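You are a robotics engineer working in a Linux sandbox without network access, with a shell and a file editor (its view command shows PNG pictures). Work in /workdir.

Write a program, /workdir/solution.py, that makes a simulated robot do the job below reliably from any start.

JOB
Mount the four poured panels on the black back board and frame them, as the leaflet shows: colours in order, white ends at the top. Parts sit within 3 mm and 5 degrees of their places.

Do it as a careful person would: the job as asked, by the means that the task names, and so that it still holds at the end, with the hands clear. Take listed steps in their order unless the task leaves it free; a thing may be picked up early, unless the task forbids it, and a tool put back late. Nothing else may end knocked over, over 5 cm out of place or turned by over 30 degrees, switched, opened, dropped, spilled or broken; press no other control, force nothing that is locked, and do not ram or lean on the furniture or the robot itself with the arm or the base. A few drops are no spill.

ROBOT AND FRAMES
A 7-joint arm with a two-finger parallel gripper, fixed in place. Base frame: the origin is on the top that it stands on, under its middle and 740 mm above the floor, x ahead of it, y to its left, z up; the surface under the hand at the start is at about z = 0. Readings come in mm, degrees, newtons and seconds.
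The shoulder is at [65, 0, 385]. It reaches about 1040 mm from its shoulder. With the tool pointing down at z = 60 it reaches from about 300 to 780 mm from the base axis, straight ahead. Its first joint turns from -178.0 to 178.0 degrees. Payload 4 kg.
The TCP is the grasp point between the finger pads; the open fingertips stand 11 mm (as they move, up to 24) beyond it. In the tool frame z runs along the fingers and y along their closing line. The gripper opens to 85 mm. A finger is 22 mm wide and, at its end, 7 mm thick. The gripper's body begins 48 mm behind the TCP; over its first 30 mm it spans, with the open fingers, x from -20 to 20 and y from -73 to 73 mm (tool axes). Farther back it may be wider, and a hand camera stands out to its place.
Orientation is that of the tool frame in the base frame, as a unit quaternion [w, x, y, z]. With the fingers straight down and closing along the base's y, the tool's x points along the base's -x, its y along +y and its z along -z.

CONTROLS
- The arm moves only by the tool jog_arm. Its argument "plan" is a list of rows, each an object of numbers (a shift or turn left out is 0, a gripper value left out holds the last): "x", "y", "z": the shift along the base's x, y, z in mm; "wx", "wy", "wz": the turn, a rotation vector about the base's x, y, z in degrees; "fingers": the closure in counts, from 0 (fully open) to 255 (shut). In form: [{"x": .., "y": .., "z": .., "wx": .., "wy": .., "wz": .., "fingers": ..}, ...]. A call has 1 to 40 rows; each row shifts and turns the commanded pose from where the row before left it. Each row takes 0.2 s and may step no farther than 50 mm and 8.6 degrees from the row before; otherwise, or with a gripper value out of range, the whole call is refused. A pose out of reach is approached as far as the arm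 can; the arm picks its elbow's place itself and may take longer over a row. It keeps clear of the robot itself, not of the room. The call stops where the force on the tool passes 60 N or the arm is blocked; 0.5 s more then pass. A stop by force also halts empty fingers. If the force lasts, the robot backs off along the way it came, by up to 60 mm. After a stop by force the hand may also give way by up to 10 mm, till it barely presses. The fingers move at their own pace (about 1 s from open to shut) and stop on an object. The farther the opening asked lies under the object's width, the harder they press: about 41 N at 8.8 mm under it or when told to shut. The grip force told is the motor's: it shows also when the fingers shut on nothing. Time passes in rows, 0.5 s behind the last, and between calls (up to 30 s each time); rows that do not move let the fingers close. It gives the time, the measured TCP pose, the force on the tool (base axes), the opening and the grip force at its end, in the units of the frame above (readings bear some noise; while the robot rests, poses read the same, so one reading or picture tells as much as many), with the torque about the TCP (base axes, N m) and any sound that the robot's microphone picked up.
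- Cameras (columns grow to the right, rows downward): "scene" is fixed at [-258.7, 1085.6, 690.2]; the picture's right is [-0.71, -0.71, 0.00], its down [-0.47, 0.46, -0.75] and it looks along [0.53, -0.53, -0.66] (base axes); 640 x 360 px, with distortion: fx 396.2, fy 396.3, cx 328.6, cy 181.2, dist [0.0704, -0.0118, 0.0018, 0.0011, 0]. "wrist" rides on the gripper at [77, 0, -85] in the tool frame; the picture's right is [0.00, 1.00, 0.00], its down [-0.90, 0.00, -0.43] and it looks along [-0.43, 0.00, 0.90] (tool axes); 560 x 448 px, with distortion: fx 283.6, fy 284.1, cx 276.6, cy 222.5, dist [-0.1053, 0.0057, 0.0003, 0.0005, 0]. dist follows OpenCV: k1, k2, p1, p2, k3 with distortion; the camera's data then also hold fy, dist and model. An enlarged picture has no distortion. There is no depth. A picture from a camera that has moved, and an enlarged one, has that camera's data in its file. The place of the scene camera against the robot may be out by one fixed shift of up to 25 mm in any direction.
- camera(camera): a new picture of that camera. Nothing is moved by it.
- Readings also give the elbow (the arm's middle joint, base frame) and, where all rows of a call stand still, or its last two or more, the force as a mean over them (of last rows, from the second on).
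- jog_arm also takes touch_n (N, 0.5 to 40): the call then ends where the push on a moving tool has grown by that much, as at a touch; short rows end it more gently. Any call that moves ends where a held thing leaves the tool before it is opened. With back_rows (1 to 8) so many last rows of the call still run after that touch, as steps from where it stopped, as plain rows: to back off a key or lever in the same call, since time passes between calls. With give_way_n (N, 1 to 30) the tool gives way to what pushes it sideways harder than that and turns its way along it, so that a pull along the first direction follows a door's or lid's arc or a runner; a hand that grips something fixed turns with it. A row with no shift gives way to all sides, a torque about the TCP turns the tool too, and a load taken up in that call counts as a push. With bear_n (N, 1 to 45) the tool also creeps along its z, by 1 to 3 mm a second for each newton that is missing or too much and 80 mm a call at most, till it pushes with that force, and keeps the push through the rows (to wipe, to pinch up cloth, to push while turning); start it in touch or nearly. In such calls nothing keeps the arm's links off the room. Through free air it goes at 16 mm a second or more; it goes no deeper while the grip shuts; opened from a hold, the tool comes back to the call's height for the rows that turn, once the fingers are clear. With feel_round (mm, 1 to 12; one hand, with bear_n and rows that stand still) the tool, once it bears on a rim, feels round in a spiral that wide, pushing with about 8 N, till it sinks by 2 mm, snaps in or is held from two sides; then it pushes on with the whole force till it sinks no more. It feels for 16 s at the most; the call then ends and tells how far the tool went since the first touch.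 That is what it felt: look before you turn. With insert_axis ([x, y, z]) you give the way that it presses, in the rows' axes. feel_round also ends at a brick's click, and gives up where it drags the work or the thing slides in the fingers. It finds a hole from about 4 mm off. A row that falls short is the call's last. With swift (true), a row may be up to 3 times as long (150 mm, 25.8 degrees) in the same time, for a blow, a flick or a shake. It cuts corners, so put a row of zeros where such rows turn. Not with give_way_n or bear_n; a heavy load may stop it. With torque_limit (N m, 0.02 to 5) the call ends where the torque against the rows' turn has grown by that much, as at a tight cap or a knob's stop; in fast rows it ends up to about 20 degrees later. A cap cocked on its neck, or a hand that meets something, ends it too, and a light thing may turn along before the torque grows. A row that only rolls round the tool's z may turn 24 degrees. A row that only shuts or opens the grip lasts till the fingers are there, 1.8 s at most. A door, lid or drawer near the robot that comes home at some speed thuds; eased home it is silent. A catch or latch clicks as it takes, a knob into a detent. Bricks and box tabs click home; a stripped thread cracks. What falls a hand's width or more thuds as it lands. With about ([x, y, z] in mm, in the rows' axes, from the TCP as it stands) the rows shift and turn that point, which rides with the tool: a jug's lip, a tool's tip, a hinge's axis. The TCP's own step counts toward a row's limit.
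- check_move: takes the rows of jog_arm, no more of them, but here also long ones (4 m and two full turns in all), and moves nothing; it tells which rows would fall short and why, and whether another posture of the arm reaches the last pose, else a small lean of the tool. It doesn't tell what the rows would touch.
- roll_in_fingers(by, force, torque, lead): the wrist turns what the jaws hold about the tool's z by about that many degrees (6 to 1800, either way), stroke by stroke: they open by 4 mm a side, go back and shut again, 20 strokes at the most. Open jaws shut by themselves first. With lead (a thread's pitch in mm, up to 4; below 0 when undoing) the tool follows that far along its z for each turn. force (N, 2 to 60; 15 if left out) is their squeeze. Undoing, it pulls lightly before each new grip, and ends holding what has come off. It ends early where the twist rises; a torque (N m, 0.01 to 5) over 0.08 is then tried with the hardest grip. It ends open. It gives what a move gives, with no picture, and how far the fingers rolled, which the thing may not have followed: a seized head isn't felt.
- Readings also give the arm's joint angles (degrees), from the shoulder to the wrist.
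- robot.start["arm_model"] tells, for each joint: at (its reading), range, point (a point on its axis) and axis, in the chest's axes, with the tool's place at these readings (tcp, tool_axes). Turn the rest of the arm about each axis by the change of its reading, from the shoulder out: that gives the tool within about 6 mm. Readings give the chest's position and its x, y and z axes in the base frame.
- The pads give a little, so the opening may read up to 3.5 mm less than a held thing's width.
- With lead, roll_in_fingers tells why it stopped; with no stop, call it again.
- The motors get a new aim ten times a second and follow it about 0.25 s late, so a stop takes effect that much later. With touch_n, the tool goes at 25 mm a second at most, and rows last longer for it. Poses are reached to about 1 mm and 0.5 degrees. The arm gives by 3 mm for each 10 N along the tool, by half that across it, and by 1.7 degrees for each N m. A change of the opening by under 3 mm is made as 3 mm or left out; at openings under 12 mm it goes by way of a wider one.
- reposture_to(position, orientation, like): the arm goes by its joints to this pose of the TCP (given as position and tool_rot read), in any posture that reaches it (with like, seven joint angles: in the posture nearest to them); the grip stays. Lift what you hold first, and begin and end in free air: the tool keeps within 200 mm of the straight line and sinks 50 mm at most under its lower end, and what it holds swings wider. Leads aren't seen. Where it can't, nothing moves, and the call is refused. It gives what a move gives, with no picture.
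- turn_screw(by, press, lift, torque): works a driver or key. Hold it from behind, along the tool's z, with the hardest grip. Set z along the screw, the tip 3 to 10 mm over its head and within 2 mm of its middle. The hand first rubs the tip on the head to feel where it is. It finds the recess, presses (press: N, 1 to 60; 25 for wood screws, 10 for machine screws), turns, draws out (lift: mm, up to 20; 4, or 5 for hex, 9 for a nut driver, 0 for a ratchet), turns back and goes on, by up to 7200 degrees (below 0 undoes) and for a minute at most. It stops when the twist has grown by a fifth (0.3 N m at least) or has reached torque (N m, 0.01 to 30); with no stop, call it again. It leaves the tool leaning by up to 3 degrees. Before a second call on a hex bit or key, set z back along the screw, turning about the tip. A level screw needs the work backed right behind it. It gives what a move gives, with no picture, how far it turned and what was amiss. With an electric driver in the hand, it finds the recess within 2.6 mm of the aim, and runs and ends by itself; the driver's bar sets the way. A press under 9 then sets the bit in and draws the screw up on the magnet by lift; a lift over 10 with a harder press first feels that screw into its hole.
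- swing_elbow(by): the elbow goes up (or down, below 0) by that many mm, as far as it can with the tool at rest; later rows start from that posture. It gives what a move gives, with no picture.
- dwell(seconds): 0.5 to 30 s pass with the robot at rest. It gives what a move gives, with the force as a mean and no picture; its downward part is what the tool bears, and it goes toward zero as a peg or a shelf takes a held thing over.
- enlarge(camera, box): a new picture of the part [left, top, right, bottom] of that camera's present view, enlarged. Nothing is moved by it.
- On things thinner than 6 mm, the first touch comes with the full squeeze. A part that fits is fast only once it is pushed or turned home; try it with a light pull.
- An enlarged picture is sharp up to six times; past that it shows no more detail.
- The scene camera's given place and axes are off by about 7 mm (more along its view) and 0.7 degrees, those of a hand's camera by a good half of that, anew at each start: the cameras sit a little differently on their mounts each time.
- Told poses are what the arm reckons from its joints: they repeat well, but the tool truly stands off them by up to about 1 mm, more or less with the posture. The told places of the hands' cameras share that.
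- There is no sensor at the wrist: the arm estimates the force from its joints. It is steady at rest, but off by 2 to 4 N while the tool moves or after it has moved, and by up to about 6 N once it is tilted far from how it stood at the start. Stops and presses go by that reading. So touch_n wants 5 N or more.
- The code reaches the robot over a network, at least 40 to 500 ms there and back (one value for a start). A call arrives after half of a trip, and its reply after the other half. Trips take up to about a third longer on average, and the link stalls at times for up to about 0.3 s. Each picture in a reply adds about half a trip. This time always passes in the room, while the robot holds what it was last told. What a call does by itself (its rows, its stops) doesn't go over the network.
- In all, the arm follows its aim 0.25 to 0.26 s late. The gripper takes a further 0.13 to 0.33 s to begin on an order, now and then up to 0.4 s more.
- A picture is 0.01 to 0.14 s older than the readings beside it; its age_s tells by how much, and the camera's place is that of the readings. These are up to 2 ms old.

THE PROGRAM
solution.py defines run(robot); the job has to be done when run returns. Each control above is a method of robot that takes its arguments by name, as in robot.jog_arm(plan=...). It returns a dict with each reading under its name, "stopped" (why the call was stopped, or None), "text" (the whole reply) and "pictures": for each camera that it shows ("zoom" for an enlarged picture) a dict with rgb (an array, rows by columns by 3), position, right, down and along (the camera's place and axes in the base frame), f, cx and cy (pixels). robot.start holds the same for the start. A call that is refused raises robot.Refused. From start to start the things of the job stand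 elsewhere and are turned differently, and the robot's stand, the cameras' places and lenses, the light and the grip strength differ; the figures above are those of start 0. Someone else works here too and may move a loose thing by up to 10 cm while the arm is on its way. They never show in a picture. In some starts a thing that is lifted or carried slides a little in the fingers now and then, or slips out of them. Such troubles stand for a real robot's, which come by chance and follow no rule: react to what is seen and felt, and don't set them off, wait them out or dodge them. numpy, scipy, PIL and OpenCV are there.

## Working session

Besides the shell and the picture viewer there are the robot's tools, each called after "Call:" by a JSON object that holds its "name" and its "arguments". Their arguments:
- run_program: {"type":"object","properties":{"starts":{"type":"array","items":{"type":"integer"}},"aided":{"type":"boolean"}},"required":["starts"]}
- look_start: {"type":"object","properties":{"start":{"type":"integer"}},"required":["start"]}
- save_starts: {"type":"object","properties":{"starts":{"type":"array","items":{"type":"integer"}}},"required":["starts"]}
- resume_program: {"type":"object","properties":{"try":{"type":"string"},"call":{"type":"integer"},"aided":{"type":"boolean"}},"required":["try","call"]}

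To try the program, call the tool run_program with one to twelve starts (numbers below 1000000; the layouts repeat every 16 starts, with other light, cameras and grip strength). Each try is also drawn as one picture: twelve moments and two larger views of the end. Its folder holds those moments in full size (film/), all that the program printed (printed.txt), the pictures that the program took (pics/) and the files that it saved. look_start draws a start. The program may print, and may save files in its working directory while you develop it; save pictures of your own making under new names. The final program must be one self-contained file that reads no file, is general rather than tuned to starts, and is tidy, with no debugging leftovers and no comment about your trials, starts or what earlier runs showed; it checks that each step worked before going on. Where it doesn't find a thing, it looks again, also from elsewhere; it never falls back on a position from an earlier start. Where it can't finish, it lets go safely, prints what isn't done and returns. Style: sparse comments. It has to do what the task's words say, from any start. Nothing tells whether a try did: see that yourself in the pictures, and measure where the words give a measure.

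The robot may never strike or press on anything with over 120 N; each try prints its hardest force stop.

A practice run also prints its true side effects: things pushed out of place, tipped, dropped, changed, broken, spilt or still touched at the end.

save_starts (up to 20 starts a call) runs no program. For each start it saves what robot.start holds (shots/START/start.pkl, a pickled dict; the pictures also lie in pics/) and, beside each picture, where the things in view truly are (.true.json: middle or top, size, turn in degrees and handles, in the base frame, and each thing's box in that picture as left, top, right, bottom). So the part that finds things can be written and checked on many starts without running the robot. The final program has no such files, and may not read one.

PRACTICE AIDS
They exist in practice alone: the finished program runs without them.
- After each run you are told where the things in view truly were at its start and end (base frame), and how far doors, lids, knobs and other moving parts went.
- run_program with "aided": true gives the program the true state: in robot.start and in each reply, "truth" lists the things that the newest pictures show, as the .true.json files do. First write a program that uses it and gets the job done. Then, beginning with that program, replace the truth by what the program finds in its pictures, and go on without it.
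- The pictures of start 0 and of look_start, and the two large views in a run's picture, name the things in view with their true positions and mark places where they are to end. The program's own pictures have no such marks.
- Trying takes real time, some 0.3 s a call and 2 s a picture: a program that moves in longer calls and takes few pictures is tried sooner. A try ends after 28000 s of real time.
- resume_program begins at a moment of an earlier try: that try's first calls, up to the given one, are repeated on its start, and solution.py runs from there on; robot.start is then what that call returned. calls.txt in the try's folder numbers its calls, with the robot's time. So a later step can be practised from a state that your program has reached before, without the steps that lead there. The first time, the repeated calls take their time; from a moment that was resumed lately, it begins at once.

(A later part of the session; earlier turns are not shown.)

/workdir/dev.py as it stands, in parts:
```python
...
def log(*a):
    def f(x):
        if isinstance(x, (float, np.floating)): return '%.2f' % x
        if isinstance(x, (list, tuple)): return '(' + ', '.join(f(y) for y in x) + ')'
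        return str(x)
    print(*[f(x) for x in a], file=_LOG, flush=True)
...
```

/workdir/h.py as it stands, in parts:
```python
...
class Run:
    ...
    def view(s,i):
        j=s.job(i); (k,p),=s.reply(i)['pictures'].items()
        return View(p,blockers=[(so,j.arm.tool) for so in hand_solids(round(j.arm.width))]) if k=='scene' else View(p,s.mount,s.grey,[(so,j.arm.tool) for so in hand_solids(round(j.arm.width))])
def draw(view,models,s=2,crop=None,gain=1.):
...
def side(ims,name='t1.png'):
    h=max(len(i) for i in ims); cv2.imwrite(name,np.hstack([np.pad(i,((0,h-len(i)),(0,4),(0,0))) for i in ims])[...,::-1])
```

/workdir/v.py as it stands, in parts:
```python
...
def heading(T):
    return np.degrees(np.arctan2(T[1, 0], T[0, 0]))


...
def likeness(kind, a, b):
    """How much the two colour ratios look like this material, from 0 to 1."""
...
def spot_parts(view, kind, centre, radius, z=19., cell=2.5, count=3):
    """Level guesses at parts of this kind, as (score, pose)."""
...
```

Call:
{"name": "run_program", "arguments": {"starts": [64,222,242,205,206,281]}}

```text
start 64: the program ran to its end; ended at 896 s after 496 calls; force stops 0; side effects: none; picture: runs/029_start64/film.png
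truly, at the start (base frame, mm): black back board middle [287.0, 504.0, 10.0], turned -82.0 degrees; long oak rail middle [664.0, 516.0, 20.0], turned -79.0 degrees; long oak rail middle [558.0, 495.0, 20.0], turned -79.0 degrees; short oak rail middle [611.0, 506.0, 20.0], turned 101.0 degrees; short oak rail middle [482.0, 507.0, 20.0], turned -61.0 degrees; teal poured panel middle [-25.0, 420.0, 17.0], turned 0.0 degrees; purple poured panel middle [89.0, 650.0, 17.0], turned 69.0 degrees; pink poured panel middle [-69.0, 635.0, 17.0], turned 131.0 degrees; gold poured panel middle [54.0, 427.0, 17.0], turned 10.0 degrees; panel board middle [25.0, 500.0, 5.0], turned 180.0 degrees
truly, at the end (base frame, mm): black back board middle [287.0, 506.0, 10.0], turned -82.0 degrees; long oak rail middle [200.0, 493.0, 22.0], turned -82.0 degrees; long oak rail middle [373.0, 518.0, 22.0], turned 98.0 degrees; short oak rail middle [269.0, 631.0, 22.0], turned -172.0 degrees; short oak rail middle [446.0, 485.0, 14.0], turned -56.0 degrees; teal poured panel middle [275.0, 589.0, 19.0], turned -82.0 degrees; purple poured panel middle [283.0, 534.0, 19.0], turned -82.0 degrees; pink poured panel middle [290.0, 478.0, 19.0], turned -82.0 degrees; gold poured panel middle [298.0, 423.0, 19.0], turned -82.0 degrees; panel board middle [25.0, 500.0, 5.0], turned -180.0 degrees; picture leaflet middle [406.0, 177.0, 133.0], turned 172.0 degrees; rail board middle [584.0, 500.0, 5.0], turned -169.0 degrees
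truly, parts that move: medium pump slides from 0 (shut) to 18 (open) mm: -0 at the start, -0 to -0 on the way, -0 at the end; gold bottle lid turns from 0 (shut) to 150 (open) degrees: 0 at the start, 0 to 0 on the way, 0 at the end; berry bottle lid turns from 0 (shut) to 150 (open) degrees: 0 at the start, 0 to 0 on the way, 0 at the end
Stopped: no grasp reaches the part
Not mounted: short rail

start 222: the program ran to its end; ended at 567 s after 423 calls; force stops 0; side effects: none; picture: runs/029_start222/film.png
truly, at the start (base frame, mm): black back board middle [518.0, 161.0, 10.0], turned -159.0 degrees; long oak rail middle [761.0, -124.0, 20.0], turned -135.0 degrees; long oak rail middle [684.0, -48.0, 20.0], turned -135.0 degrees; short oak rail middle [701.0, -120.0, 20.0], turned 48.0 degrees; short oak rail middle [677.0, 56.0, 20.0], turned 58.0 degrees; teal poured panel middle [191.0, 314.0, 17.0], turned -48.0 degrees; purple poured panel middle [417.0, 342.0, 17.0], turned -39.0 degrees; pink poured panel middle [329.0, 478.0, 17.0], turned 132.0 degrees; gold poured panel middle [265.0, 221.0, 17.0], turned 135.0 degrees; panel board middle [283.0, 331.0, 5.0], turned 132.0 degrees
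truly, at the end (base frame, mm): black back board middle [518.0, 162.0, 10.0], turned -159.0 degrees; long oak rail middle [487.0, 243.0, 22.0], turned -159.0 degrees; long oak rail middle [549.0, 80.0, 22.0], turned 21.0 degrees; short oak rail middle [400.0, 116.0, 22.0], turned -69.0 degrees; short oak rail middle [637.0, 207.0, 22.0], turned 111.0 degrees; teal poured panel middle [597.0, 191.0, 19.0], turned -159.0 degrees; purple poured panel middle [544.0, 171.0, 19.0], turned -159.0 degrees; pink poured panel middle [492.0, 152.0, 19.0], turned -159.0 degrees; gold poured panel middle [440.0, 132.0, 19.0], turned -159.0 degrees; picture leaflet middle [376.0, -131.0, 133.0], turned 134.0 degrees; rail board middle [704.0, -67.0, 5.0], turned 135.0 degrees; panel board middle [283.0, 331.0, 5.0], turned 132.0 degrees
truly, parts that move: gold bottle lid turns from 0 (shut) to 150 (open) degrees: 0 at the start, 0 to 0 on the way, 0 at the end; medium pump slides from 0 (shut) to 18 (open) mm: -0 at the start, -0 to -0 on the way, -0 at the end; berry bottle lid turns from 0 (shut) to 150 (open) degrees: 0 at the start, 0 to 0 on the way, 0 at the end
All four panels are mounted and framed.

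start 242: the program ran to its end; ended at 645 s after 461 calls; force stops 0; side effects: none; picture: runs/029_start242/film.png
truly, at the start (base frame, mm): black back board middle [495.0, 123.0, 10.0], turned 134.0 degrees; long oak rail middle [802.0, -83.0, 20.0], turned -136.0 degrees; long oak rail middle [684.0, -48.0, 20.0], turned -135.0 degrees; short oak rail middle [723.0, -86.0, 20.0], turned 45.0 degrees; short oak rail middle [646.0, -10.0, 20.0], turned -135.0 degrees; teal poured panel middle [187.0, 373.0, 17.0], turned 165.0 degrees; purple poured panel middle [455.0, 356.0, 17.0], turned -64.0 degrees; pink poured panel middle [324.0, 477.0, 17.0], turned -32.0 degrees; gold poured panel middle [310.0, 262.0, 17.0], turned 59.0 degrees; panel board middle [300.0, 336.0, 5.0], turned 135.0 degrees; gold bottle lid middle [75.0, 642.0, 38.0], turned to 0.0 degrees (shut 0.0, open 150.0)
truly, at the end (base frame, mm): black back board middle [495.0, 122.0, 10.0], turned 134.0 degrees; long oak rail middle [558.0, 183.0, 22.0], turned 134.0 degrees; long oak rail middle [433.0, 61.0, 22.0], turned -46.0 degrees; short oak rail middle [408.0, 213.0, 22.0], turned -136.0 degrees; short oak rail middle [584.0, 31.0, 22.0], turned 44.0 degrees; teal poured panel middle [553.0, 61.0, 19.0], turned 134.0 degrees; purple poured panel middle [515.0, 102.0, 19.0], turned 134.0 degrees; pink poured panel middle [476.0, 142.0, 19.0], turned 134.0 degrees; gold poured panel middle [438.0, 182.0, 19.0], turned 134.0 degrees; picture leaflet middle [356.0, -171.0, 133.0], turned 139.0 degrees; panel board middle [300.0, 336.0, 5.0], turned 135.0 degrees; rail board middle [704.0, -67.0, 5.0], turned 135.0 degrees
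truly, parts that move: gold bottle lid turns from 0 (shut) to 150 (open) degrees: 0 at the start, 0 to 0 on the way, 0 at the end; berry bottle lid turns from 0 (shut) to 150 (open) degrees: 0 at the start, 0 to 0 on the way, 0 at the end; violet bottle lid turns from 0 (shut) to 150 (open) degrees: 0 at the start, 0 to 0 on the way, 0 at the end
All four panels are mounted and framed.

start 205: the program ran to its end; ended at 543 s after 373 calls; force stops 0; side effects: none; picture: runs/029_start205/film.png
truly, at the start (base frame, mm): black back board middle [309.0, 471.0, 10.0], turned -83.0 degrees; long oak rail middle [675.0, 504.0, 20.0], turned 100.0 degrees; long oak rail middle [557.0, 512.0, 20.0], turned -91.0 degrees; short oak rail middle [611.0, 511.0, 20.0], turned 89.0 degrees; short oak rail middle [503.0, 513.0, 20.0], turned -91.0 degrees; teal poured panel middle [-50.0, 401.0, 17.0], turned -3.0 degrees; purple poured panel middle [124.0, 626.0, 17.0], turned 170.0 degrees; pink poured panel middle [6.0, 616.0, 17.0], turned -154.0 degrees; gold poured panel middle [97.0, 421.0, 17.0], turned -176.0 degrees; clean stir stick middle [-243.0, 273.0, 99.0], turned -159.0 degrees; clean stir stick middle [-211.0, 246.0, 99.0], turned 80.0 degrees; clean stir stick middle [-251.0, 231.0, 99.0], turned -42.0 degrees; panel board middle [41.0, 497.0, 5.0], turned -176.0 degrees; stick pot middle [-235.0, 250.0, 65.0], turned -90.0 degrees
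truly, at the end (base frame, mm): black back board middle [309.0, 471.0, 10.0], turned -83.0 degrees; long oak rail middle [675.0, 504.0, 20.0], turned 100.0 degrees; long oak rail middle [557.0, 512.0, 20.0], turned -91.0 degrees; short oak rail middle [611.0, 511.0, 20.0], turned 89.0 degrees; short oak rail middle [503.0, 513.0, 20.0], turned -91.0 degrees; teal poured panel middle [299.0, 555.0, 19.0], turned -83.0 degrees; purple poured panel middle [116.0, 582.0, 15.0], turned -175.0 degrees; pink poured panel middle [-51.0, 612.0, 17.0], turned -145.0 degrees; gold poured panel middle [70.0, 435.0, 17.0], turned -166.0 degrees; panel board middle [1.0, 500.0, 5.0], turned -165.0 degrees
truly, parts that move: medium pump slides from 0 (shut) to 18 (open) mm: -0 at the start, -0 to -0 on the way, -0 at the end; gold bottle lid turns from 0 (shut) to 150 (open) degrees: 0 at the start, 0 to 0 on the way, 0 at the end
Stopped: test drop 0.56 at [254. 535.  67.]
Not mounted: purple panel, pink panel, gold panel, long rail, long rail, short rail, short rail

start 206: the program ran to its end; ended at 528 s after 399 calls; force stops 0; side effects: none; picture: runs/029_start206/film.png
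truly, at the start (base frame, mm): black back board middle [518.0, 161.0, 10.0], turned -159.0 degrees; long oak rail middle [761.0, -124.0, 20.0], turned -135.0 degrees; long oak rail middle [684.0, -48.0, 20.0], turned -135.0 degrees; short oak rail middle [701.0, -120.0, 20.0], turned 48.0 degrees; short oak rail middle [677.0, 56.0, 20.0], turned 58.0 degrees; teal poured panel middle [191.0, 314.0, 17.0], turned -48.0 degrees; purple poured panel middle [417.0, 342.0, 17.0], turned -39.0 degrees; pink poured panel middle [329.0, 478.0, 17.0], turned 132.0 degrees; gold poured panel middle [265.0, 221.0, 17.0], turned 135.0 degrees; panel board middle [283.0, 331.0, 5.0], turned 132.0 degrees; berry bottle lid middle [143.0, 716.0, 38.0], turned to 0.0 degrees (shut 0.0, open 150.0); berry bottle cap middle [135.0, 722.0, 38.0], turned -129.0 degrees; copper jar cap middle [174.0, 759.0, 47.0], turned -133.0 degrees; violet bottle lid middle [217.0, 789.0, 38.0], turned to 0.0 degrees (shut 0.0, open 150.0); violet bottle cap middle [209.0, 796.0, 38.0], turned -131.0 degrees; clean stir stick middle [-50.0, 365.0, 99.0], turned 156.0 degrees
truly, at the end (base frame, mm): black back board middle [519.0, 161.0, 10.0], turned -159.0 degrees; long oak rail middle [488.0, 243.0, 22.0], turned -159.0 degrees; long oak rail middle [549.0, 80.0, 22.0], turned 21.0 degrees; short oak rail middle [400.0, 117.0, 22.0], turned -69.0 degrees; short oak rail middle [638.0, 206.0, 22.0], turned 111.0 degrees; teal poured panel middle [597.0, 191.0, 19.0], turned -159.0 degrees; purple poured panel middle [545.0, 171.0, 19.0], turned -159.0 degrees; pink poured panel middle [492.0, 152.0, 19.0], turned -159.0 degrees; gold poured panel middle [440.0, 132.0, 19.0], turned -159.0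 degrees; picture leaflet middle [376.0, -131.0, 133.0], turned 134.0 degrees; rail board middle [704.0, -67.0, 5.0], turned 135.0 degrees; panel board middle [283.0, 331.0, 5.0], turned 132.0 degrees
truly, parts that move: berry bottle lid turns from 0 (shut) to 150 (open) degrees: 0 at the start, 0 to 0 on the way, 0 at the end; violet bottle lid turns from 0 (shut) to 150 (open) degrees: 0 at the start, 0 to 0 on the way, 0 at the end; medium pump slides from 0 (shut) to 18 (open) mm: -0 at the start, -0 to -0 on the way, -0 at the end; gold bottle lid turns from 0 (shut) to 150 (open) degrees: 0 at the start, 0 to 0 on the way, 0 at the end
All four panels are mounted and framed.

start 281: the program ran to its end; ended at 837 s after 505 calls; force stops 1, the hardest at 64 N; side effects: none; picture: runs/029_start281/film.png
truly, at the start (base frame, mm): black back board middle [303.0, 450.0, 10.0], turned -177.0 degrees; long oak rail middle [674.0, 491.0, 20.0], turned -89.0 degrees; long oak rail middle [566.0, 490.0, 20.0], turned -89.0 degrees; short oak rail middle [620.0, 491.0, 20.0], turned 91.0 degrees; short oak rail middle [487.0, 457.0, 20.0], turned -100.0 degrees; teal poured panel middle [-2.0, 423.0, 17.0], turned 15.0 degrees; purple poured panel middle [129.0, 639.0, 17.0], turned 103.0 degrees; pink poured panel middle [-59.0, 618.0, 17.0], turned 89.0 degrees; gold poured panel middle [75.0, 420.0, 17.0], turned 180.0 degrees; clean stir stick middle [-211.0, 246.0, 99.0], turned 80.0 degrees; clean stir stick middle [-243.0, 273.0, 99.0], turned -159.0 degrees; clean stir stick middle [-251.0, 231.0, 99.0], turned -42.0 degrees; panel board middle [25.0, 500.0, 5.0], turned 180.0 degrees; stick pot middle [-235.0, 250.0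, 65.0], turned -90.0 degrees; pump collar middle [-235.0, 100.0, 199.0], turned -90.0 degrees; medium pump middle [-252.0, 100.0, 237.0], slid to -0.0 (shut 0.0, open 18.0)
truly, at the end (base frame, mm): black back board middle [304.0, 450.0, 10.0], turned -177.0 degrees; long oak rail middle [309.0, 364.0, 22.0], turned 3.0 degrees; long oak rail middle [299.0, 537.0, 22.0], turned -177.0 degrees; short oak rail middle [431.0, 457.0, 22.0], turned 93.0 degrees; short oak rail middle [177.0, 443.0, 22.0], turned -87.0 degrees; teal poured panel middle [388.0, 455.0, 19.0], turned -177.0 degrees; purple poured panel middle [332.0, 452.0, 19.0], turned -177.0 degrees; pink poured panel middle [276.0, 449.0, 19.0], turned -177.0 degrees; gold poured panel middle [221.0, 445.0, 19.0], turned -177.0 degrees; picture leaflet middle [388.0, 176.0, 133.0], turned 172.0 degrees; panel board middle [25.0, 500.0, 5.0], turned 180.0 degrees; rail board middle [593.0, 490.0, 5.0], turned -179.0 degrees
truly, parts that move: medium pump slides from 0 (shut) to 18 (open) mm: -0 at the start, -0 to -0 on the way, -0 at the end; gold bottle lid turns from 0 (shut) to 150 (open) degrees: 0 at the start, 0 to 0 on the way, 0 at the end; berry bottle lid turns from 0 (shut) to 150 (open) degrees: 0 at the start, 0 to 0 on the way, 0 at the end
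All four panels are mounted and framed.
```

```bash
cd /workdir; for s in 205 64 281; do echo == $s; grep -n 'TROUBLE\|^=====\|^find\|^refind\|^grasp\|^board\|^tray' runs/029_start$s/log.txt | cut -c1-135 > o_$s.txt; done; sed -n 1,70p o_205.txt
```

```text
== 205
== 64
== 281
5:trays ([604.18 537.27], [ 52.93 518.24])
17:trays ([582.97 510.76], [ 31.72 491.73])
37:trays ([586.24 511.93], [ 34.99 492.9 ])
52:board [308.66 471.22] -82.99 mount [ 3.07  3.77 -5.44 -0.26  0.17  0.08] grey (-0.01, -0.03)
57:tray [582.57 511.88] 0.84
62:tray [ 39.75 496.88] 0.80
63:===== teal
69:find teal grade 0.89 [-50.66 401.83  16.89] yaw 86.8 slope 0.0
72:grasp mount (0.00, 0.00, 0.00, 0.00, 0.00, 3.00) opening 56.50 cost 3 slack 144 roll -19 margin 144
114:===== purple
120:find purple grade 0.81 [123.57 626.21  17.07] yaw -99.5 slope 0.0
123:grasp mount (180.00, 0.00, 0.00, 0.00, 0.00, 3.00) opening 56.50 cost 6 slack 72 roll -4 margin 72
142:TROUBLE test drop 0.56 at [254. 535.  67.]
164:find purple grade 0.80 [110.79 632.63  12.36] yaw -86.1 slope 11.8
173:refind purple grade 0.77 [111.   633.02  14.44] yaw -86.1 slope 10.6
176:grasp bring nearer (180.00, 44.75, 0.00, -4.00, 0.00, 2.50) opening 57.70 cost 20 slack 5 roll 11 margin 5
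208:find purple grade 0.78 [113.26 582.54  14.64] yaw -84.7 slope 14.2
217:refind purple grade 0.77 [113.2  582.65  16.01] yaw -84.7 slope 14.0
220:grasp bring nearer (180.00, 0.00, 0.00, -4.00, 0.00, 9.37) opening 57.70 cost 26 slack 91 roll 15 margin 91
252:find purple grade 0.78 [113.73 582.58  14.67] yaw -85.3 slope 14.6
261:refind purple grade 0.75 [113.73 582.71  16.03] yaw -85.4 slope 13.6
264:grasp bring nearer (180.00, 0.00, 0.00, -4.00, 0.00, 9.37) opening 57.70 cost 26 slack 92 roll 15 margin 92
296:find purple grade 0.78 [114.32 583.33  14.54] yaw -85.5 slope 13.6
305:refind purple grade 0.76 [114.25 583.54  15.99] yaw -85.5 slope 13.3
308:grasp bring nearer (180.00, 0.00, 0.00, 0.00, 0.00, 9.37) opening 56.50 cost 22 slack 86 roll 16 margin 86
340:find purple grade 0.78 [115.44 583.16  14.01] yaw -83.9 slope 13.6
349:refind purple grade 0.75 [115.51 583.43  15.64] yaw -83.9 slope 13.3
352:grasp bring nearer (180.00, 0.00, 0.00, -4.00, 0.00, 9.37) opening 57.70 cost 26 slack 92 roll 16 margin 92
384:find purple grade 0.78 [115.75 582.26  14.12] yaw -84.7 slope 13.3
393:refind purple grade 0.76 [115.67 582.49  15.59] yaw -84.6 slope 13.2
396:grasp bring nearer (180.00, 0.00, 0.00, -4.00, 0.00, 9.37) opening 57.70 cost 26 slack 93 roll 15 margin 93
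428:find purple grade 0.78 [114.74 582.72  14.33] yaw -84.4 slope 13.7
437:refind purple grade 0.78 [114.8  582.83  15.4 ] yaw -84.4 slope 13.3
440:grasp bring nearer (180.00, 0.00, 0.00, -4.00, 0.00, 9.37) opening 57.70 cost 26 slack 92 roll 15 margin 92
472:find purple grade 0.78 [115.54 582.48  13.95] yaw -84.7 slope 13.5
481:refind purple grade 0.78 [115.46 582.64  15.42] yaw -84.7 slope 13.2
484:grasp bring nearer (180.00, 0.00, 0.00, -4.00, 0.00, 9.37) opening 57.70 cost 26 slack 93 roll 15 margin 93
516:find purple grade 0.78 [113.89 583.27  14.32] yaw -85.5 slope 13.5
525:refind purple grade 0.77 [113.92 583.5   15.87] yaw -85.5 slope 13.2
528:grasp bring nearer (180.00, 0.00, 0.00, 0.00, 0.00, 9.37) opening 56.50 cost 22 slack 86 roll 16 margin 86
560:find purple grade 0.78 [115.16 582.93  14.05] yaw -83.5 slope 13.8
569:refind purple grade 0.76 [115.21 583.2   15.51] yaw -83.5 slope 13.6
572:grasp bring nearer (180.00, 0.00, 0.00, -4.00, 0.00, 9.37) opening 57.70 cost 26 slack 92 roll 17 margin 92
604:find purple grade 0.78 [115.51 582.87  14.06] yaw -85.2 slope 13.2
613:refind purple grade 0.76 [115.44 582.95  15.45] yaw -85.2 slope 13.0
616:grasp bring nearer (180.00, 0.00, 0.00, -4.00, 0.00, 9.37) opening 57.70 cost 26 slack 93 roll 15 margin 93
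```

```bash
cd /workdir && sed -n '114,207p' runs/029_start205/log.txt | grep -v 'travel room\|camera\|enlarge' | sed 's/ J \[.*Ez [0-9]*//' | cut -c1-170
```

```text
===== purple
   #50 jog 8  t 86.20 [119.0, 597.4, 207.8] F [-0.3, -0.8, -0.2] w 85.30 0.00  
stock ((purple, 0.38, [131. 674.  17.]), (purple, 0.83, [123. 627.  17.]), (pink, 0.79, [  5. 617.  17.]), (pink, 0.41, [-17. 644.   2.]), (gold, 0.82, [ 96. 421.  18.]),
find purple grade 0.81 [123.57 626.21  17.07] yaw -99.5 slope 0.0
leaflet 0.25 stayed 0.18 best 0.17 [411.52 251.76] 95.00
grasp mount (180.00, 0.00, 0.00, 0.00, 0.00, 3.00) opening 56.50 cost 6 slack 72 roll -4 margin 72
   #54 jog 4  t 91.70 [124.7, 626.2, 118.9] F [-0.1, 0.2, 0.0] w 85.30 0.00  
   #55 jog 1  t 93.20 [124.7, 626.3, 119.4] F [0.0, 0.0, -0.2] w 56.30 0.00  
hover [-0.05 -0.09  0.37  0.   -0.02  0.09] share 0.87
   #57 jog 4  t 95.00 [123.4, 626.4, 60.0] F [0.5, 0.2, 0.2] w 56.30 0.10  
hover [ 0.06  0.22  0.76 -0.   -0.02  0.08] share 0.85
   #59 jog 6 {'touch_n': 8} t 97.20 [123.6, 625.6, 35.0] F [-0.7, -0.5, -1.1] w 56.30 0.00  
at grasp [-0.54 -0.1   0.35 -0.43 -0.18 -0.36]
hover [-0.36  0.24  0.59 -0.    0.    0.09] share 0.80
   #61 jog 1  t 99.50 [123.6, 625.6, 35.5] F [-0.9, -0.6, -0.5] w 42.00 26.50  
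   #62 jog 5  t 101.20 [123.9, 625.9, 67.3] F [0.0, -0.3, -0.6] w 42.00 26.40  
hold 0.79 steady 0.79 sunk 0.77  [ 0.12 -0.59 -0.39 -0.    0.02  0.24]
   #64 jog 10  t 104.20 [254.0, 535.4, 67.3] F [0.6, -1.1, -0.5] w 50.50 0.00  
TROUBLE test drop 0.56 at [254. 535.  67.]
   #65 jog 1  t 106.00 [253.5, 535.3, 67.7] F [0.1, -0.1, 0.3] w 42.30 25.70  
   #66 jog 2  t 107.10 [253.5, 535.6, 67.7] F [0.0, -0.2, -0.2] w 42.30 26.40  
spot cost 14 [113.35 582.81  17.  ] -85.58 bend 43 roll 9 wrist [113.83 584.13 344.73]
   #67 jog 9  t 110.20 [114.2, 582.5, 71.0] F [-0.5, -0.4, -1.1] w 42.30 26.00  
hold 0.48 steady 0.33 sunk 0.24 kept 0.04 SLID [-37.96   1.5  -17.02   0.   -19.01  -1.08]
   #69 jog 4  t 112.60 [114.3, 582.8, 47.6] F [0.1, -0.7, 1.7] w 42.30 25.50  
   #70 jog 14 {'touch_n': 6} t 114.80 [114.5, 581.3, 40.2] F [0.3, -1.0, 0.6] w 42.00 25.30 stopped in row 7: the force on the tool changed by as much as was asked; the c
   #71 jog 1  t 116.20 [114.5, 581.6, 40.1] F [0.3, -1.0, -0.1] w 56.00 0.10  
   #72 jog 3  t 117.60 [114.0, 581.8, 110.6] F [-0.2, 0.2, -0.3] w 56.00 0.00  
   #73 jog 1  t 119.10 [113.9, 581.6, 110.1] F [-0.2, 0.2, -0.5] w 85.30 0.00  
   #74 jog 4  t 120.60 [111.4, 553.4, 213.2] F [-1.2, -1.0, -0.6] w 85.30 0.10  
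stock ((purple, 0.85, [112. 633.  15.]), (purple, 0.50, [108. 691.  17.]), (pink, 0.77, [-52. 613.  16.]), (pink, 0.53, [-81. 641.   3.]), (gold, 0.73, [ 69. 435.  17.]),
   #76 jog 3  t 124.70 [110.2, 613.8, 264.3] F [-0.7, -0.2, 0.3] w 85.30 0.10  
stock ((purple, 0.82, [112. 633.  16.]), (purple, 0.36, [108. 684.  17.]), (pink, 0.45, [-83. 644.   4.]), (pink, 0.84, [-52. 613.  17.]), (gold, 0.76, [ 69. 435.  17.]),
find purple grade 0.80 [110.79 632.63  12.36] yaw -86.1 slope 11.8
   #79 jog 6  t 130.70 [263.2, 611.3, 192.7] F [-0.4, -0.7, -0.4] w 85.30 0.10  
   #82 jog 9  t 134.00 [-37.5, 591.8, 194.1] F [-0.5, -0.3, 0.7] w 85.30 0.10  
refind purple grade 0.77 [111.   633.02  14.44] yaw -86.1 slope 10.6
leaflet 0.25 stayed 0.25 best 0.25 [414.52 251.76] 95.00
grasp bring nearer (180.00, 44.75, 0.00, -4.00, 0.00, 2.50) opening 57.70 cost 20 slack 5 roll 11 margin 5
   #86 jog 6  t 140.20 [119.4, 678.9, 111.7] F [-0.7, -0.6, 0.6] w 85.30 0.00  
   #87 jog 1  t 141.70 [119.0, 678.7, 111.7] F [-0.8, -0.6, 0.6] w 58.00 0.00  
hover [-0.    0.01 -0.   -0.01 -0.01 -0.  ] share 0.83
   #89 jog 4  t 143.60 [111.5, 678.5, 53.3] F [1.0, -1.4, 0.2] w 58.00 0.00  
hover [ 0.02  0.06 -0.   -0.01 -0.01 -0.06] share 0.86
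   #91 jog 6 {'touch_n': 8} t 145.80 [109.0, 678.2, 28.6] F [1.3, -0.7, -0.2] w 58.00 0.10  
at grasp [-0.03 -0.27 -0.13 -0.02 -0.1  -0.04]
hover [ 0.01  0.06  0.01  0.01  0.02 -0.07] share 0.80
   #93 jog 1  t 148.10 [109.4, 678.1, 29.2] F [1.1, -0.9, -0.2] w 42.90 25.90  
   #94 jog 6  t 150.00 [109.9, 677.6, 69.9] F [-0.5, -0.3, -1.0] w 42.90 26.80  
hold 0.84 steady 0.84 sunk 0.82  [-0.2   0.4   0.45 -0.03  0.01  0.62]
spot cost 3 [113.35 582.81  17.  ] -85.58 bend 50 roll 8 wrist [109.77 627.8  342.34]
   #96 jog 3  t 152.10 [109.7, 627.0, 67.9] F [-0.6, -0.1, -1.0] w 42.90 26.10  
hold 0.92 steady 0.84 sunk 0.83 kept 0.84  [-0.  0.  0. -0. -0. -0.]
   #98 jog 4  t 154.00 [110.0, 627.4, 47.3] F [-1.1, 0.1, -1.0] w 42.90 25.70  
   #99 jog 14 {'touch_n': 6} t 156.70 [110.4, 627.9, 32.9] F [-0.6, -0.1, 0.7] w 42.30 26.00 stopped in row 10: the force on the tool changed by as much as was asked; the
   #100 jog 1  t 158.00 [110.2, 627.5, 32.8] F [-0.8, 0.3, -0.1] w 56.30 0.10  
   #101 jog 4  t 159.50 [110.2, 627.5, 110.3] F [0.7, 0.5, 0.3] w 56.30 0.00  
   #102 jog 1  t 161.20 [110.1, 627.4, 109.8] F [0.5, 0.4, 0.2] w 85.30 0.00  
   #103 jog 5  t 162.90 [111.2, 554.2, 208.1] F [0.9, -0.4, -0.1] w 85.30 0.10  
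stock ((purple, 0.74, [114. 583.  17.]), (purple, 0.48, [109. 631.  17.]), (pink, 0.77, [-52. 613.  16.]), (pink, 0.51, [-79. 641.   6.]), (gold, 0.74, [ 69. 434.  17.]),
```

```bash
cd /workdir && grep -v '^[0-9]*:tray' o_64.txt | awk '/===== long/{p=1} p' | cut -c1-120 | head -50; echo; grep -v '^[0-9]*:tray' o_281.txt | awk '/===== long/{p=1} p' | cut -c1-120 | head -60; grep -n 'stopped' runs/029_start281/log.txt | grep -v 'as much as' | cut -c1-250
```

```text
384:===== long
390:find long grade 0.71 [556.61 495.01  20.18] yaw 101.3 slope 0.0
395:grasp mount (180.00, 35.00, 0.00, 0.00, 0.00, 3.00) opening 30.80 cost 6 slack 20 roll -121 margin 20
414:TROUBLE test drop 0.90 at [390. 556.  70.]
425:find long grade 0.72 [388.04 517.36  21.9 ] yaw -95.5 slope 9.5
434:refind long grade 0.78 [389.81 515.99  23.8 ] yaw -95.8 slope 7.6
439:grasp mount (180.00, 35.00, 0.00, 0.00, 0.00, 5.50) opening 30.80 cost 8 slack 42 roll 22 margin 42
488:===== long
494:find long grade 0.74 [662.75 516.8   20.85] yaw 101.3 slope 0.0
499:grasp bring nearer (0.00, 0.00, 20.00, -10.00, 0.00, 5.22) opening 33.80 cost 30 slack 6 roll 69 margin 6
531:find long grade 0.63 [546.89 472.46  19.94] yaw 116.4 slope 0.0
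536:grasp mount (0.00, 35.00, 0.00, 0.00, 0.00, 3.00) opening 30.80 cost 3 slack 12 roll 69 margin 12
578:===== short
584:find short grade 0.75 [609.82 506.12  20.09] yaw -78.7 slope 0.0
589:grasp mount (0.00, 12.00, -15.00, 0.00, 0.00, 3.00) opening 30.80 cost 84 slack 1 roll -114 margin 1
608:TROUBLE test drop 0.68 at [331. 633.  72.]
626:find short grade 0.71 [ 44.44 640.2   20.08] yaw -0.1 slope 0.1
631:grasp mount (0.00, 0.00, 0.00, 0.00, 0.00, 3.00) opening 30.80 cost 5 slack 61 roll -91 margin 61
688:===== short
694:find short grade 0.63 [480.68 507.85  20.73] yaw 119.7 slope 2.1
703:refind short grade 0.78 [481.09 507.39  21.51] yaw 119.2 slope 0.2
708:grasp mount (180.00, 0.00, 0.00, 0.00, 0.00, 3.00) opening 30.80 cost 6 slack 44 roll -111 margin 44
727:TROUBLE test drop 0.20 at [404. 442.  72.]
738:find short grade 0.07 [397.16 440.48  19.99] yaw -26.3 slope 0.0
748:find short grade 0.52 [379.46 483.18  43.44] yaw -83.5 slope 10.0
757:refind short grade 0.63 [371.3  501.08   7.92] yaw 98.1 slope 0.0
762:TROUBLE no grasp reaches the part
768:find short grade 0.51 [378.12 494.98  48.7 ] yaw -81.7 slope 5.1
777:refind short grade 0.64 [373.12 486.91   8.02] yaw -81.9 slope 0.0
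782:TROUBLE no grasp reaches the part
788:find short grade 0.54 [378.64 488.18  45.32] yaw -82.4 slope 5.7
797:refind short grade 0.63 [374.05 479.84   8.34] yaw -81.9 slope 0.0
802:TROUBLE no grasp reaches the part
808:find short grade 0.53 [378.1  487.48  45.75] yaw -82.4 slope 10.0
817:refind short grade 0.58 [373.17 486.32   8.01] yaw -81.9 slope 0.0
822:TROUBLE no grasp reaches the part
828:find short grade 0.55 [377.75 492.24  48.79] yaw -81.9 slope 8.9
837:refind short grade 0.61 [373.06 489.33   8.18] yaw -81.9 slope 0.0
842:TROUBLE no grasp reaches the part
848:find short grade 0.52 [378.38 491.5   46.58] yaw -81.9 slope 4.6
857:refind short grade 0.64 [373.79 484.01   8.24] yaw -81.9 slope 0.0
862:TROUBLE no grasp reaches the part
868:find short grade 0.53 [377.9  491.18  48.33] yaw -81.9 slope 9.2
877:refind short grade 0.65 [373.62 485.2    8.17] yaw -81.9 slope 0.0
882:TROUBLE no grasp reaches the part
888:find short grade 0.53 [377.52 491.19  46.34] yaw -81.8 slope 9.5
897:refind short grade 0.63 [373.49 484.69   8.05] yaw -81.9 slope 0.0
902:TROUBLE no grasp reaches the part
908:find short grade 0.55 [377.63 491.04  47.63] yaw -81.9 slope 8.8
917:refind short grade 0.66 [373.37 486.86   7.86] yaw -81.9 slope 0.0

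351:===== long
357:find long grade 0.72 [672.61 491.12  20.02] yaw 90.9 slope 0.0
362:grasp bring nearer (0.00, 0.00, 30.00, 0.00, 0.00, 2.50) opening 30.80 cost 18 slack 3 roll 63 margin 3
394:find long grade 0.66 [ 43.56 520.09  20.36] yaw 134.9 slope 0.1
399:grasp mount (0.00, 35.00, 0.00, 0.00, 0.00, 3.00) opening 30.80 cost 6 slack 155 roll 40 margin 155
418:TROUBLE test drop 0.41 at [168. 426.  70.]
429:find long grade 0.54 [162.05 423.71  33.43] yaw 137.5 slope 7.2
438:refind long grade 0.67 [162.01 424.02  33.99] yaw 137.5 slope 7.4
443:grasp mount (180.00, 35.00, 0.00, 0.00, 0.00, 3.00) opening 30.80 cost 6 slack 133 roll -120 margin 54
490:===== long
496:find long grade 0.68 [564.51 489.22  19.76] yaw 90.9 slope 0.0
501:grasp mount (180.00, 35.00, 0.00, 0.00, 0.00, 3.00) opening 30.80 cost 7 slack 23 roll -131 margin 23
520:TROUBLE test drop 0.74 at [313. 539.  71.]
531:find long grade 0.55 [345.6  495.44  21.03] yaw -50.5 slope 0.0
540:refind long grade 0.76 [343.01 504.67  39.17] yaw -50.9 slope 0.4
545:grasp mount (0.00, 35.00, 0.00, 0.00, 0.00, 5.50) opening 30.80 cost 11 slack 134 roll -108 margin 134
597:===== short
603:find short grade 0.06 [302.17 545.12  20.12] yaw 136.8 slope 0.0
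609:find short grade 0.65 [486.29 458.18  18.69] yaw 80.4 slope 3.0
618:refind short grade 0.79 [486.41 457.45  20.98] yaw 80.1 slope 0.2
623:grasp mount (0.00, 0.00, 0.00, 0.00, 0.00, 3.00) opening 30.80 cost 10 slack 77 roll 33 margin 77
642:TROUBLE test drop 0.41 at [468. 459.  70.]
653:find short grade 0.47 [491.04 445.03  14.48] yaw 4.6 slope 97.4
662:refind short grade 0.39 [482.96 447.33  26.78] yaw 4.3 slope 90.3
668:find short grade 0.72 [618.76 490.68  19.81] yaw -89.2 slope 0.0
673:grasp mount (180.00, 0.00, 15.00, 0.00, 0.00, 3.00) opening 30.80 cost 18 slack 11 roll 55 margin 11
717:TROUBLE stopped in row 3: the force on the tool passed its limit at 64 N (the readings are from after the stop); the
735:find short grade 0.67 [473.59 456.52  26.6 ] yaw 12.3 slope 94.5
744:refind short grade 0.68 [474.39 456.48  27.95] yaw 12.2 slope 91.0
757:grasp turn over (0.00, 45.00, 0.00, 0.00, 0.00, 6.20) opening 37.00 cost 9 slack 17 roll -31 margin 17
792:find short grade 0.73 [573.28 412.76  20.36] yaw -134.7 slope 0.0
797:grasp mount (180.00, 0.00, 0.00, 0.00, 0.00, 3.00) opening 30.80 cost 2 slack 43 roll 6 margin 43
844:===== short
850:find short grade 0.73 [490.25 625.12  20.36] yaw 103.9 slope 0.0
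855:grasp mount (180.00, 12.00, -15.00, 0.00, 0.00, 3.00) opening 30.80 cost 50 slack 4 roll -126 margin 4
874:TROUBLE test drop 0.22 at [349. 529.  72.]
892:find short grade 0.63 [500.94 501.53  19.74] yaw 106.6 slope 1.4
901:refind short grade 0.76 [501.19 501.34  21.16] yaw 106.3 slope 0.2
906:grasp mount (0.00, 0.00, 0.00, 0.00, 0.00, 3.00) opening 30.80 cost 3 slack 35 roll 58 margin 35
716:   #371 jog 3  t 618.00 [435.0, 454.9, 67.3] F [0.5, -0.2, 3.0] w 16.10 40.70 J [38, 56, -9, 88, -8, 26, 56] Ez 617 stopped in row 3: the force on the tool passed its limit at 64 N (the readings are from af {'stops so far': '1, the hardest at 64 
717:TROUBLE stopped in row 3: the force on the tool passed its limit at 64 N (the readings are from after the stop); the commanded pose is now the measured one
```

```bash
cd /workdir && sed -n '684,734p' runs/029_start281/log.txt | grep -v 'travel room\|camera\|enlarge' | sed 's/ J \[.*Ez [0-9]*//' | cut -c1-150; python3 - <<'E'
from h import *
R=Run('029_start281')
idx=[i for i,c in enumerate(R.calls) if c[0]=='camera' and c[1]['camera']=='wrist']
a=[i for i in idx if i<371][-1]; b=[i for i in idx if i>371][1]
R2=Run('029_start64')
n=int(re.findall(r'#(\d+) camera wrist',''.join(R2.log.splitlines(True)[:738]))[-1]); print(a,b,n)
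side([draw(R.view(a),[],1),draw(R.view(b),[],1),draw(R2.view(n),[],1)])
E
sed -n '727,761p' runs/029_start64/log.txt | grep '^stock\|^find' | cut -c1-330
```

```text
hover [-0.15  0.68  0.74  0.   -0.    0.19] share 0.80
   #357 jog 1  t 601.90 [619.0, 484.5, 38.1] F [0.1, 0.0, 0.1] w 16.10 40.90  
   #358 jog 5  t 603.80 [618.9, 484.2, 71.6] F [1.1, -0.3, -2.2] w 16.10 41.00  
hold 0.77 steady 0.77 sunk 0.70  [-0.39 -0.24 -0.04  0.   -0.   -0.08]
   #360 jog 8  t 606.70 [452.6, 452.3, 72.3] F [-0.1, 0.2, -1.1] w 16.10 40.90  
hold 0.90 steady 0.82 sunk 0.61 kept 0.82  [ 0. -0.  0. -0.  0. -0.]
fit_board [ 0.05  0.21  1.13  0.   -0.02  0.01] share 0.78
   #362 jog 2  t 608.60 [434.2, 451.2, 72.5] F [0.7, -0.5, -1.6] w 16.10 41.40  
   #363 jog 5 {'touch_n': 8} t 610.20 [433.8, 452.0, 70.2] F [1.2, -0.6, -0.2] w 16.10 40.80 stopped in row 3: the force on the tool changed by as muc
hold 0.87 steady 0.80 sunk 0.69 kept 0.79  [-0. -0.  0.  0.  0.  0.]
fit_board [-0.18 -0.35  0.81 -0.01 -0.01 -0.08] share 0.83
miss [ -2.32  -0.96 -13.72  -2.73  -0.98 -13.48]
   #365 jog 3  t 612.10 [434.2, 453.2, 68.9] F [1.0, -1.8, 16.5] w 16.10 40.70  
hold 0.80 steady 0.80 sunk 0.71 kept 0.66  [ 0.66  0.17  0.   -0.   -0.01  0.1 ]
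fit_board [ 0.05  0.04  0.98  0.01 -0.02  0.07] share 0.86
miss [ -3.75  -1.72 -12.5   -3.21  -1.7  -11.89]
   #367 jog 3  t 614.20 [434.6, 455.5, 67.5] F [0.5, -2.3, 32.3] w 16.10 40.70  
hold 0.75 steady 0.75 sunk 0.68 kept 0.51  [ 1.03  0.13 -0.06 -0.   -0.01  0.17]
fit_board [-0.04  0.28  0.93  0.01 -0.02  0.01] share 0.86
miss [ -3.86  -2.7  -11.47  -4.31  -2.73 -10.64]
   #369 jog 3  t 616.10 [434.8, 454.8, 66.8] F [1.8, -3.5, 47.8] w 16.10 40.90  
hold 0.68 steady 0.68 sunk 0.66 kept 0.57  [ 0.72  0.21 -0.15 -0.   -0.01  0.27]
fit_board [ 0.01 -0.28  0.82  0.02 -0.02  0.03] share 0.85
miss [ -4.22  -1.01 -10.53  -4.85  -1.05 -10.02]
   #371 jog 3  t 618.00 [435.0, 454.9, 67.3] F [0.5, -0.2, 3.0] w 16.10 40.70 stopped in row 3: the force on the tool passed its limit at 64 N (the re
TROUBLE stopped in row 3: the force on the tool passed its limit at 64 N (the readings are from after the stop); the commanded pose is now the measure
   #372 jog 1  t 619.00 [435.0, 455.0, 67.3] F [0.2, -0.6, 3.4] w 16.10 40.60  {'stops so far': '1, the hardest at 64 N'}
   #373 jog 2  t 620.30 [434.8, 454.6, 71.3] F [0.3, 0.0, -1.7] w 16.10 40.50  {'stops so far': '1, the hardest at 64 N'}
spot cost 13 [572.45 410.38  20.  ] -134.15 bend 25 roll 8 wrist [513.32 349.99 337.12]
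   #374 jog 7  t 623.20 [570.3, 408.1, 75.6] F [-0.8, -0.1, -1.2] w 16.10 40.70  {'stops so far': '1, the hardest at 64 N'}
hold 0.70 steady 0.64 sunk 0.65 kept 0.62  [ 0.  0.  0. -0. -0. -0.]
   #376 jog 4  t 625.40 [570.2, 408.1, 51.3] F [-0.4, 0.8, -1.3] w 16.10 41.10  {'stops so far': '1, the hardest at 64 N'}
   #377 jog 14 {'touch_n': 6} t 628.70 [570.6, 408.8, 36.1] F [0.9, 1.4, -0.3] w 16.10 40.70 stopped in row 12: the force on the tool changed by as mu
   #378 jog 1  t 630.20 [569.7, 408.1, 36.0] F [0.7, 0.9, -1.4] w 30.10 0.00  {'stops so far': '1, the hardest at 64 N'}
   #379 jog 4  t 631.80 [569.4, 408.0, 109.6] F [1.0, -1.0, -0.7] w 30.10 0.00  {'stops so far': '1, the hardest at 64 N'}
   #380 jog 1  t 633.80 [569.8, 408.4, 110.0] F [0.6, -1.2, -0.6] w 84.90 0.00  {'stops so far': '1, the hardest at 64 N'}
   #381 jog 6  t 635.80 [427.3, 420.6, 207.4] F [0.9, -0.8, 0.0] w 84.90 0.10  {'stops so far': '1, the hardest at 64 N'}
stock ((short, 0.50, [572. 411.  20.]), (short, 0.48, [467. 454.  17.]))
370 382 383
stock ()
find short grade 0.07 [397.16 440.48  19.99] yaw -26.3 slope 0.0
stock ((short, 0.83, [266. 633.  20.]), (short, 0.75, [367. 570.  32.]), (short, 0.66, [225. 461.  52.]), (short, 0.69, [366. 541.  22.]), (short, 0.70, [376. 478.   7.]))
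stock ()
find short grade 0.52 [379.46 483.18  43.44] yaw -83.5 slope 10.0
```

View /workdir/t1.png

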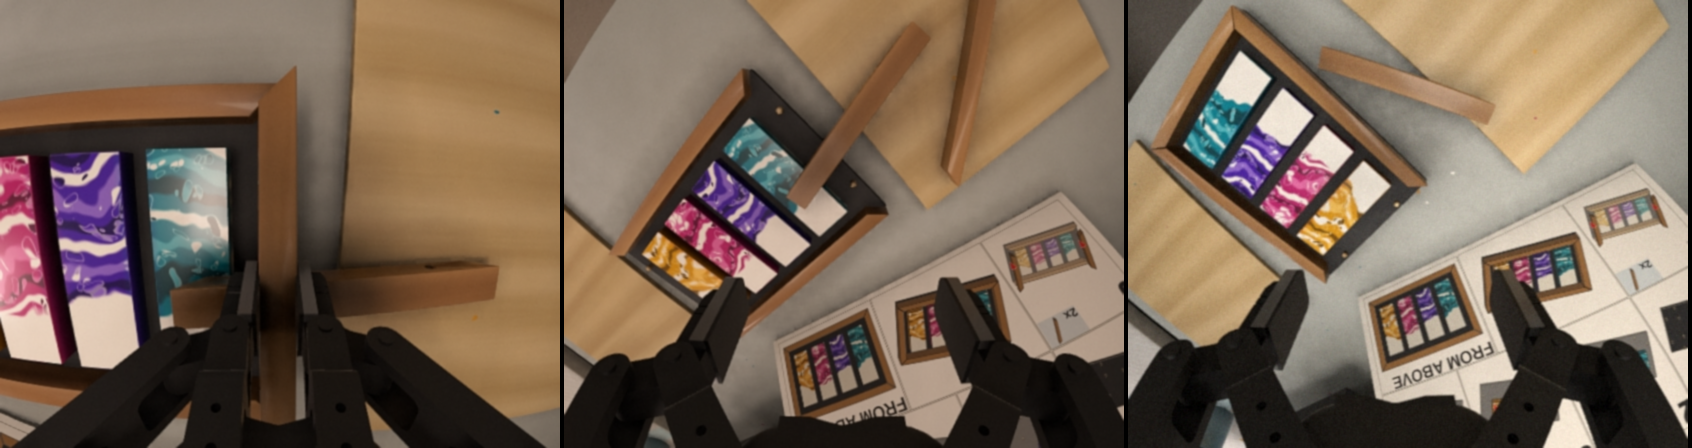

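```bash
cd /workdir && cat > tv13.py <<'E'
from h import *
R2=Run('029_start64'); v=R2.view(383)
r,g,b=np.moveaxis(np.log(v.rgb+8),-1,0); a_,b_=r-g-v.grey[0],g-b-v.grey[1]
for x,y in ((210,62),(250,75),(290,88),(340,105),(360,112),(200,90),(300,30),(400,90)): print((x,y),g[y,x].round(2),a_[y,x].round(2),b_[y,x].round(2),likeness('short',a_[y,x],b_[y,x]).round(2))
L=(likeness('short',a_,b_)*255).astype(np.uint8)
print([(round(s,2),T[:3,3],heading(T)) for s,T in spot_parts(v,'short',np.array([397,440,20]),250,count=8)])
R=Run('029_start281')
head=''.join(R.log.splitlines(True)[:662]); ns=[int(x) for x in re.findall(r'#(\d+) enlarge',head)[-3:]]; print(ns)
ims=[cv2.resize(draw(R.view(n),[],1),None,fx=.6,fy=.6) for n in ns]
side([np.dstack([L]*3)]+ims)
E
python3 tv13.py
```

```text
(210, 62) 4.71 0.29 0.33 1.0
(250, 75) 4.83 0.25 0.27 1.0
(290, 88) 5.03 0.16 0.18 0.0
(340, 105) 4.98 0.2 0.22 0.39
(360, 112) 4.93 0.21 0.31 0.6
(200, 90) 4.16 0.23 0.22 0.79
(300, 30) 5.14 0.13 0.28 0.0
(400, 90) 5.28 0.11 0.25 0.0
[(0.8, array([360.19, 582.92,  19.  ]), np.float64(102.5)), (0.79, array([260.53, 633.85,  19.  ]), np.float64(7.499999999999999)), (0.66, array([199.02, 469.32,  19.  ]), np.float64(107.5)), (0.65, array([375.32, 468.48,  19.  ]), np.float64(102.5)), (0.63, array([186.89, 556.78,  19.  ]), np.float64(87.5)), (0.6, array([468.49, 219.77,  19.  ]), np.float64(160.0)), (0.58, array([369.5, 515. ,  19. ]), np.float64(89.99999999999999)), (0.58, array([292. , 637.5,  19. ]), np.float64(0.0))]
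[339, 342, 345]
```

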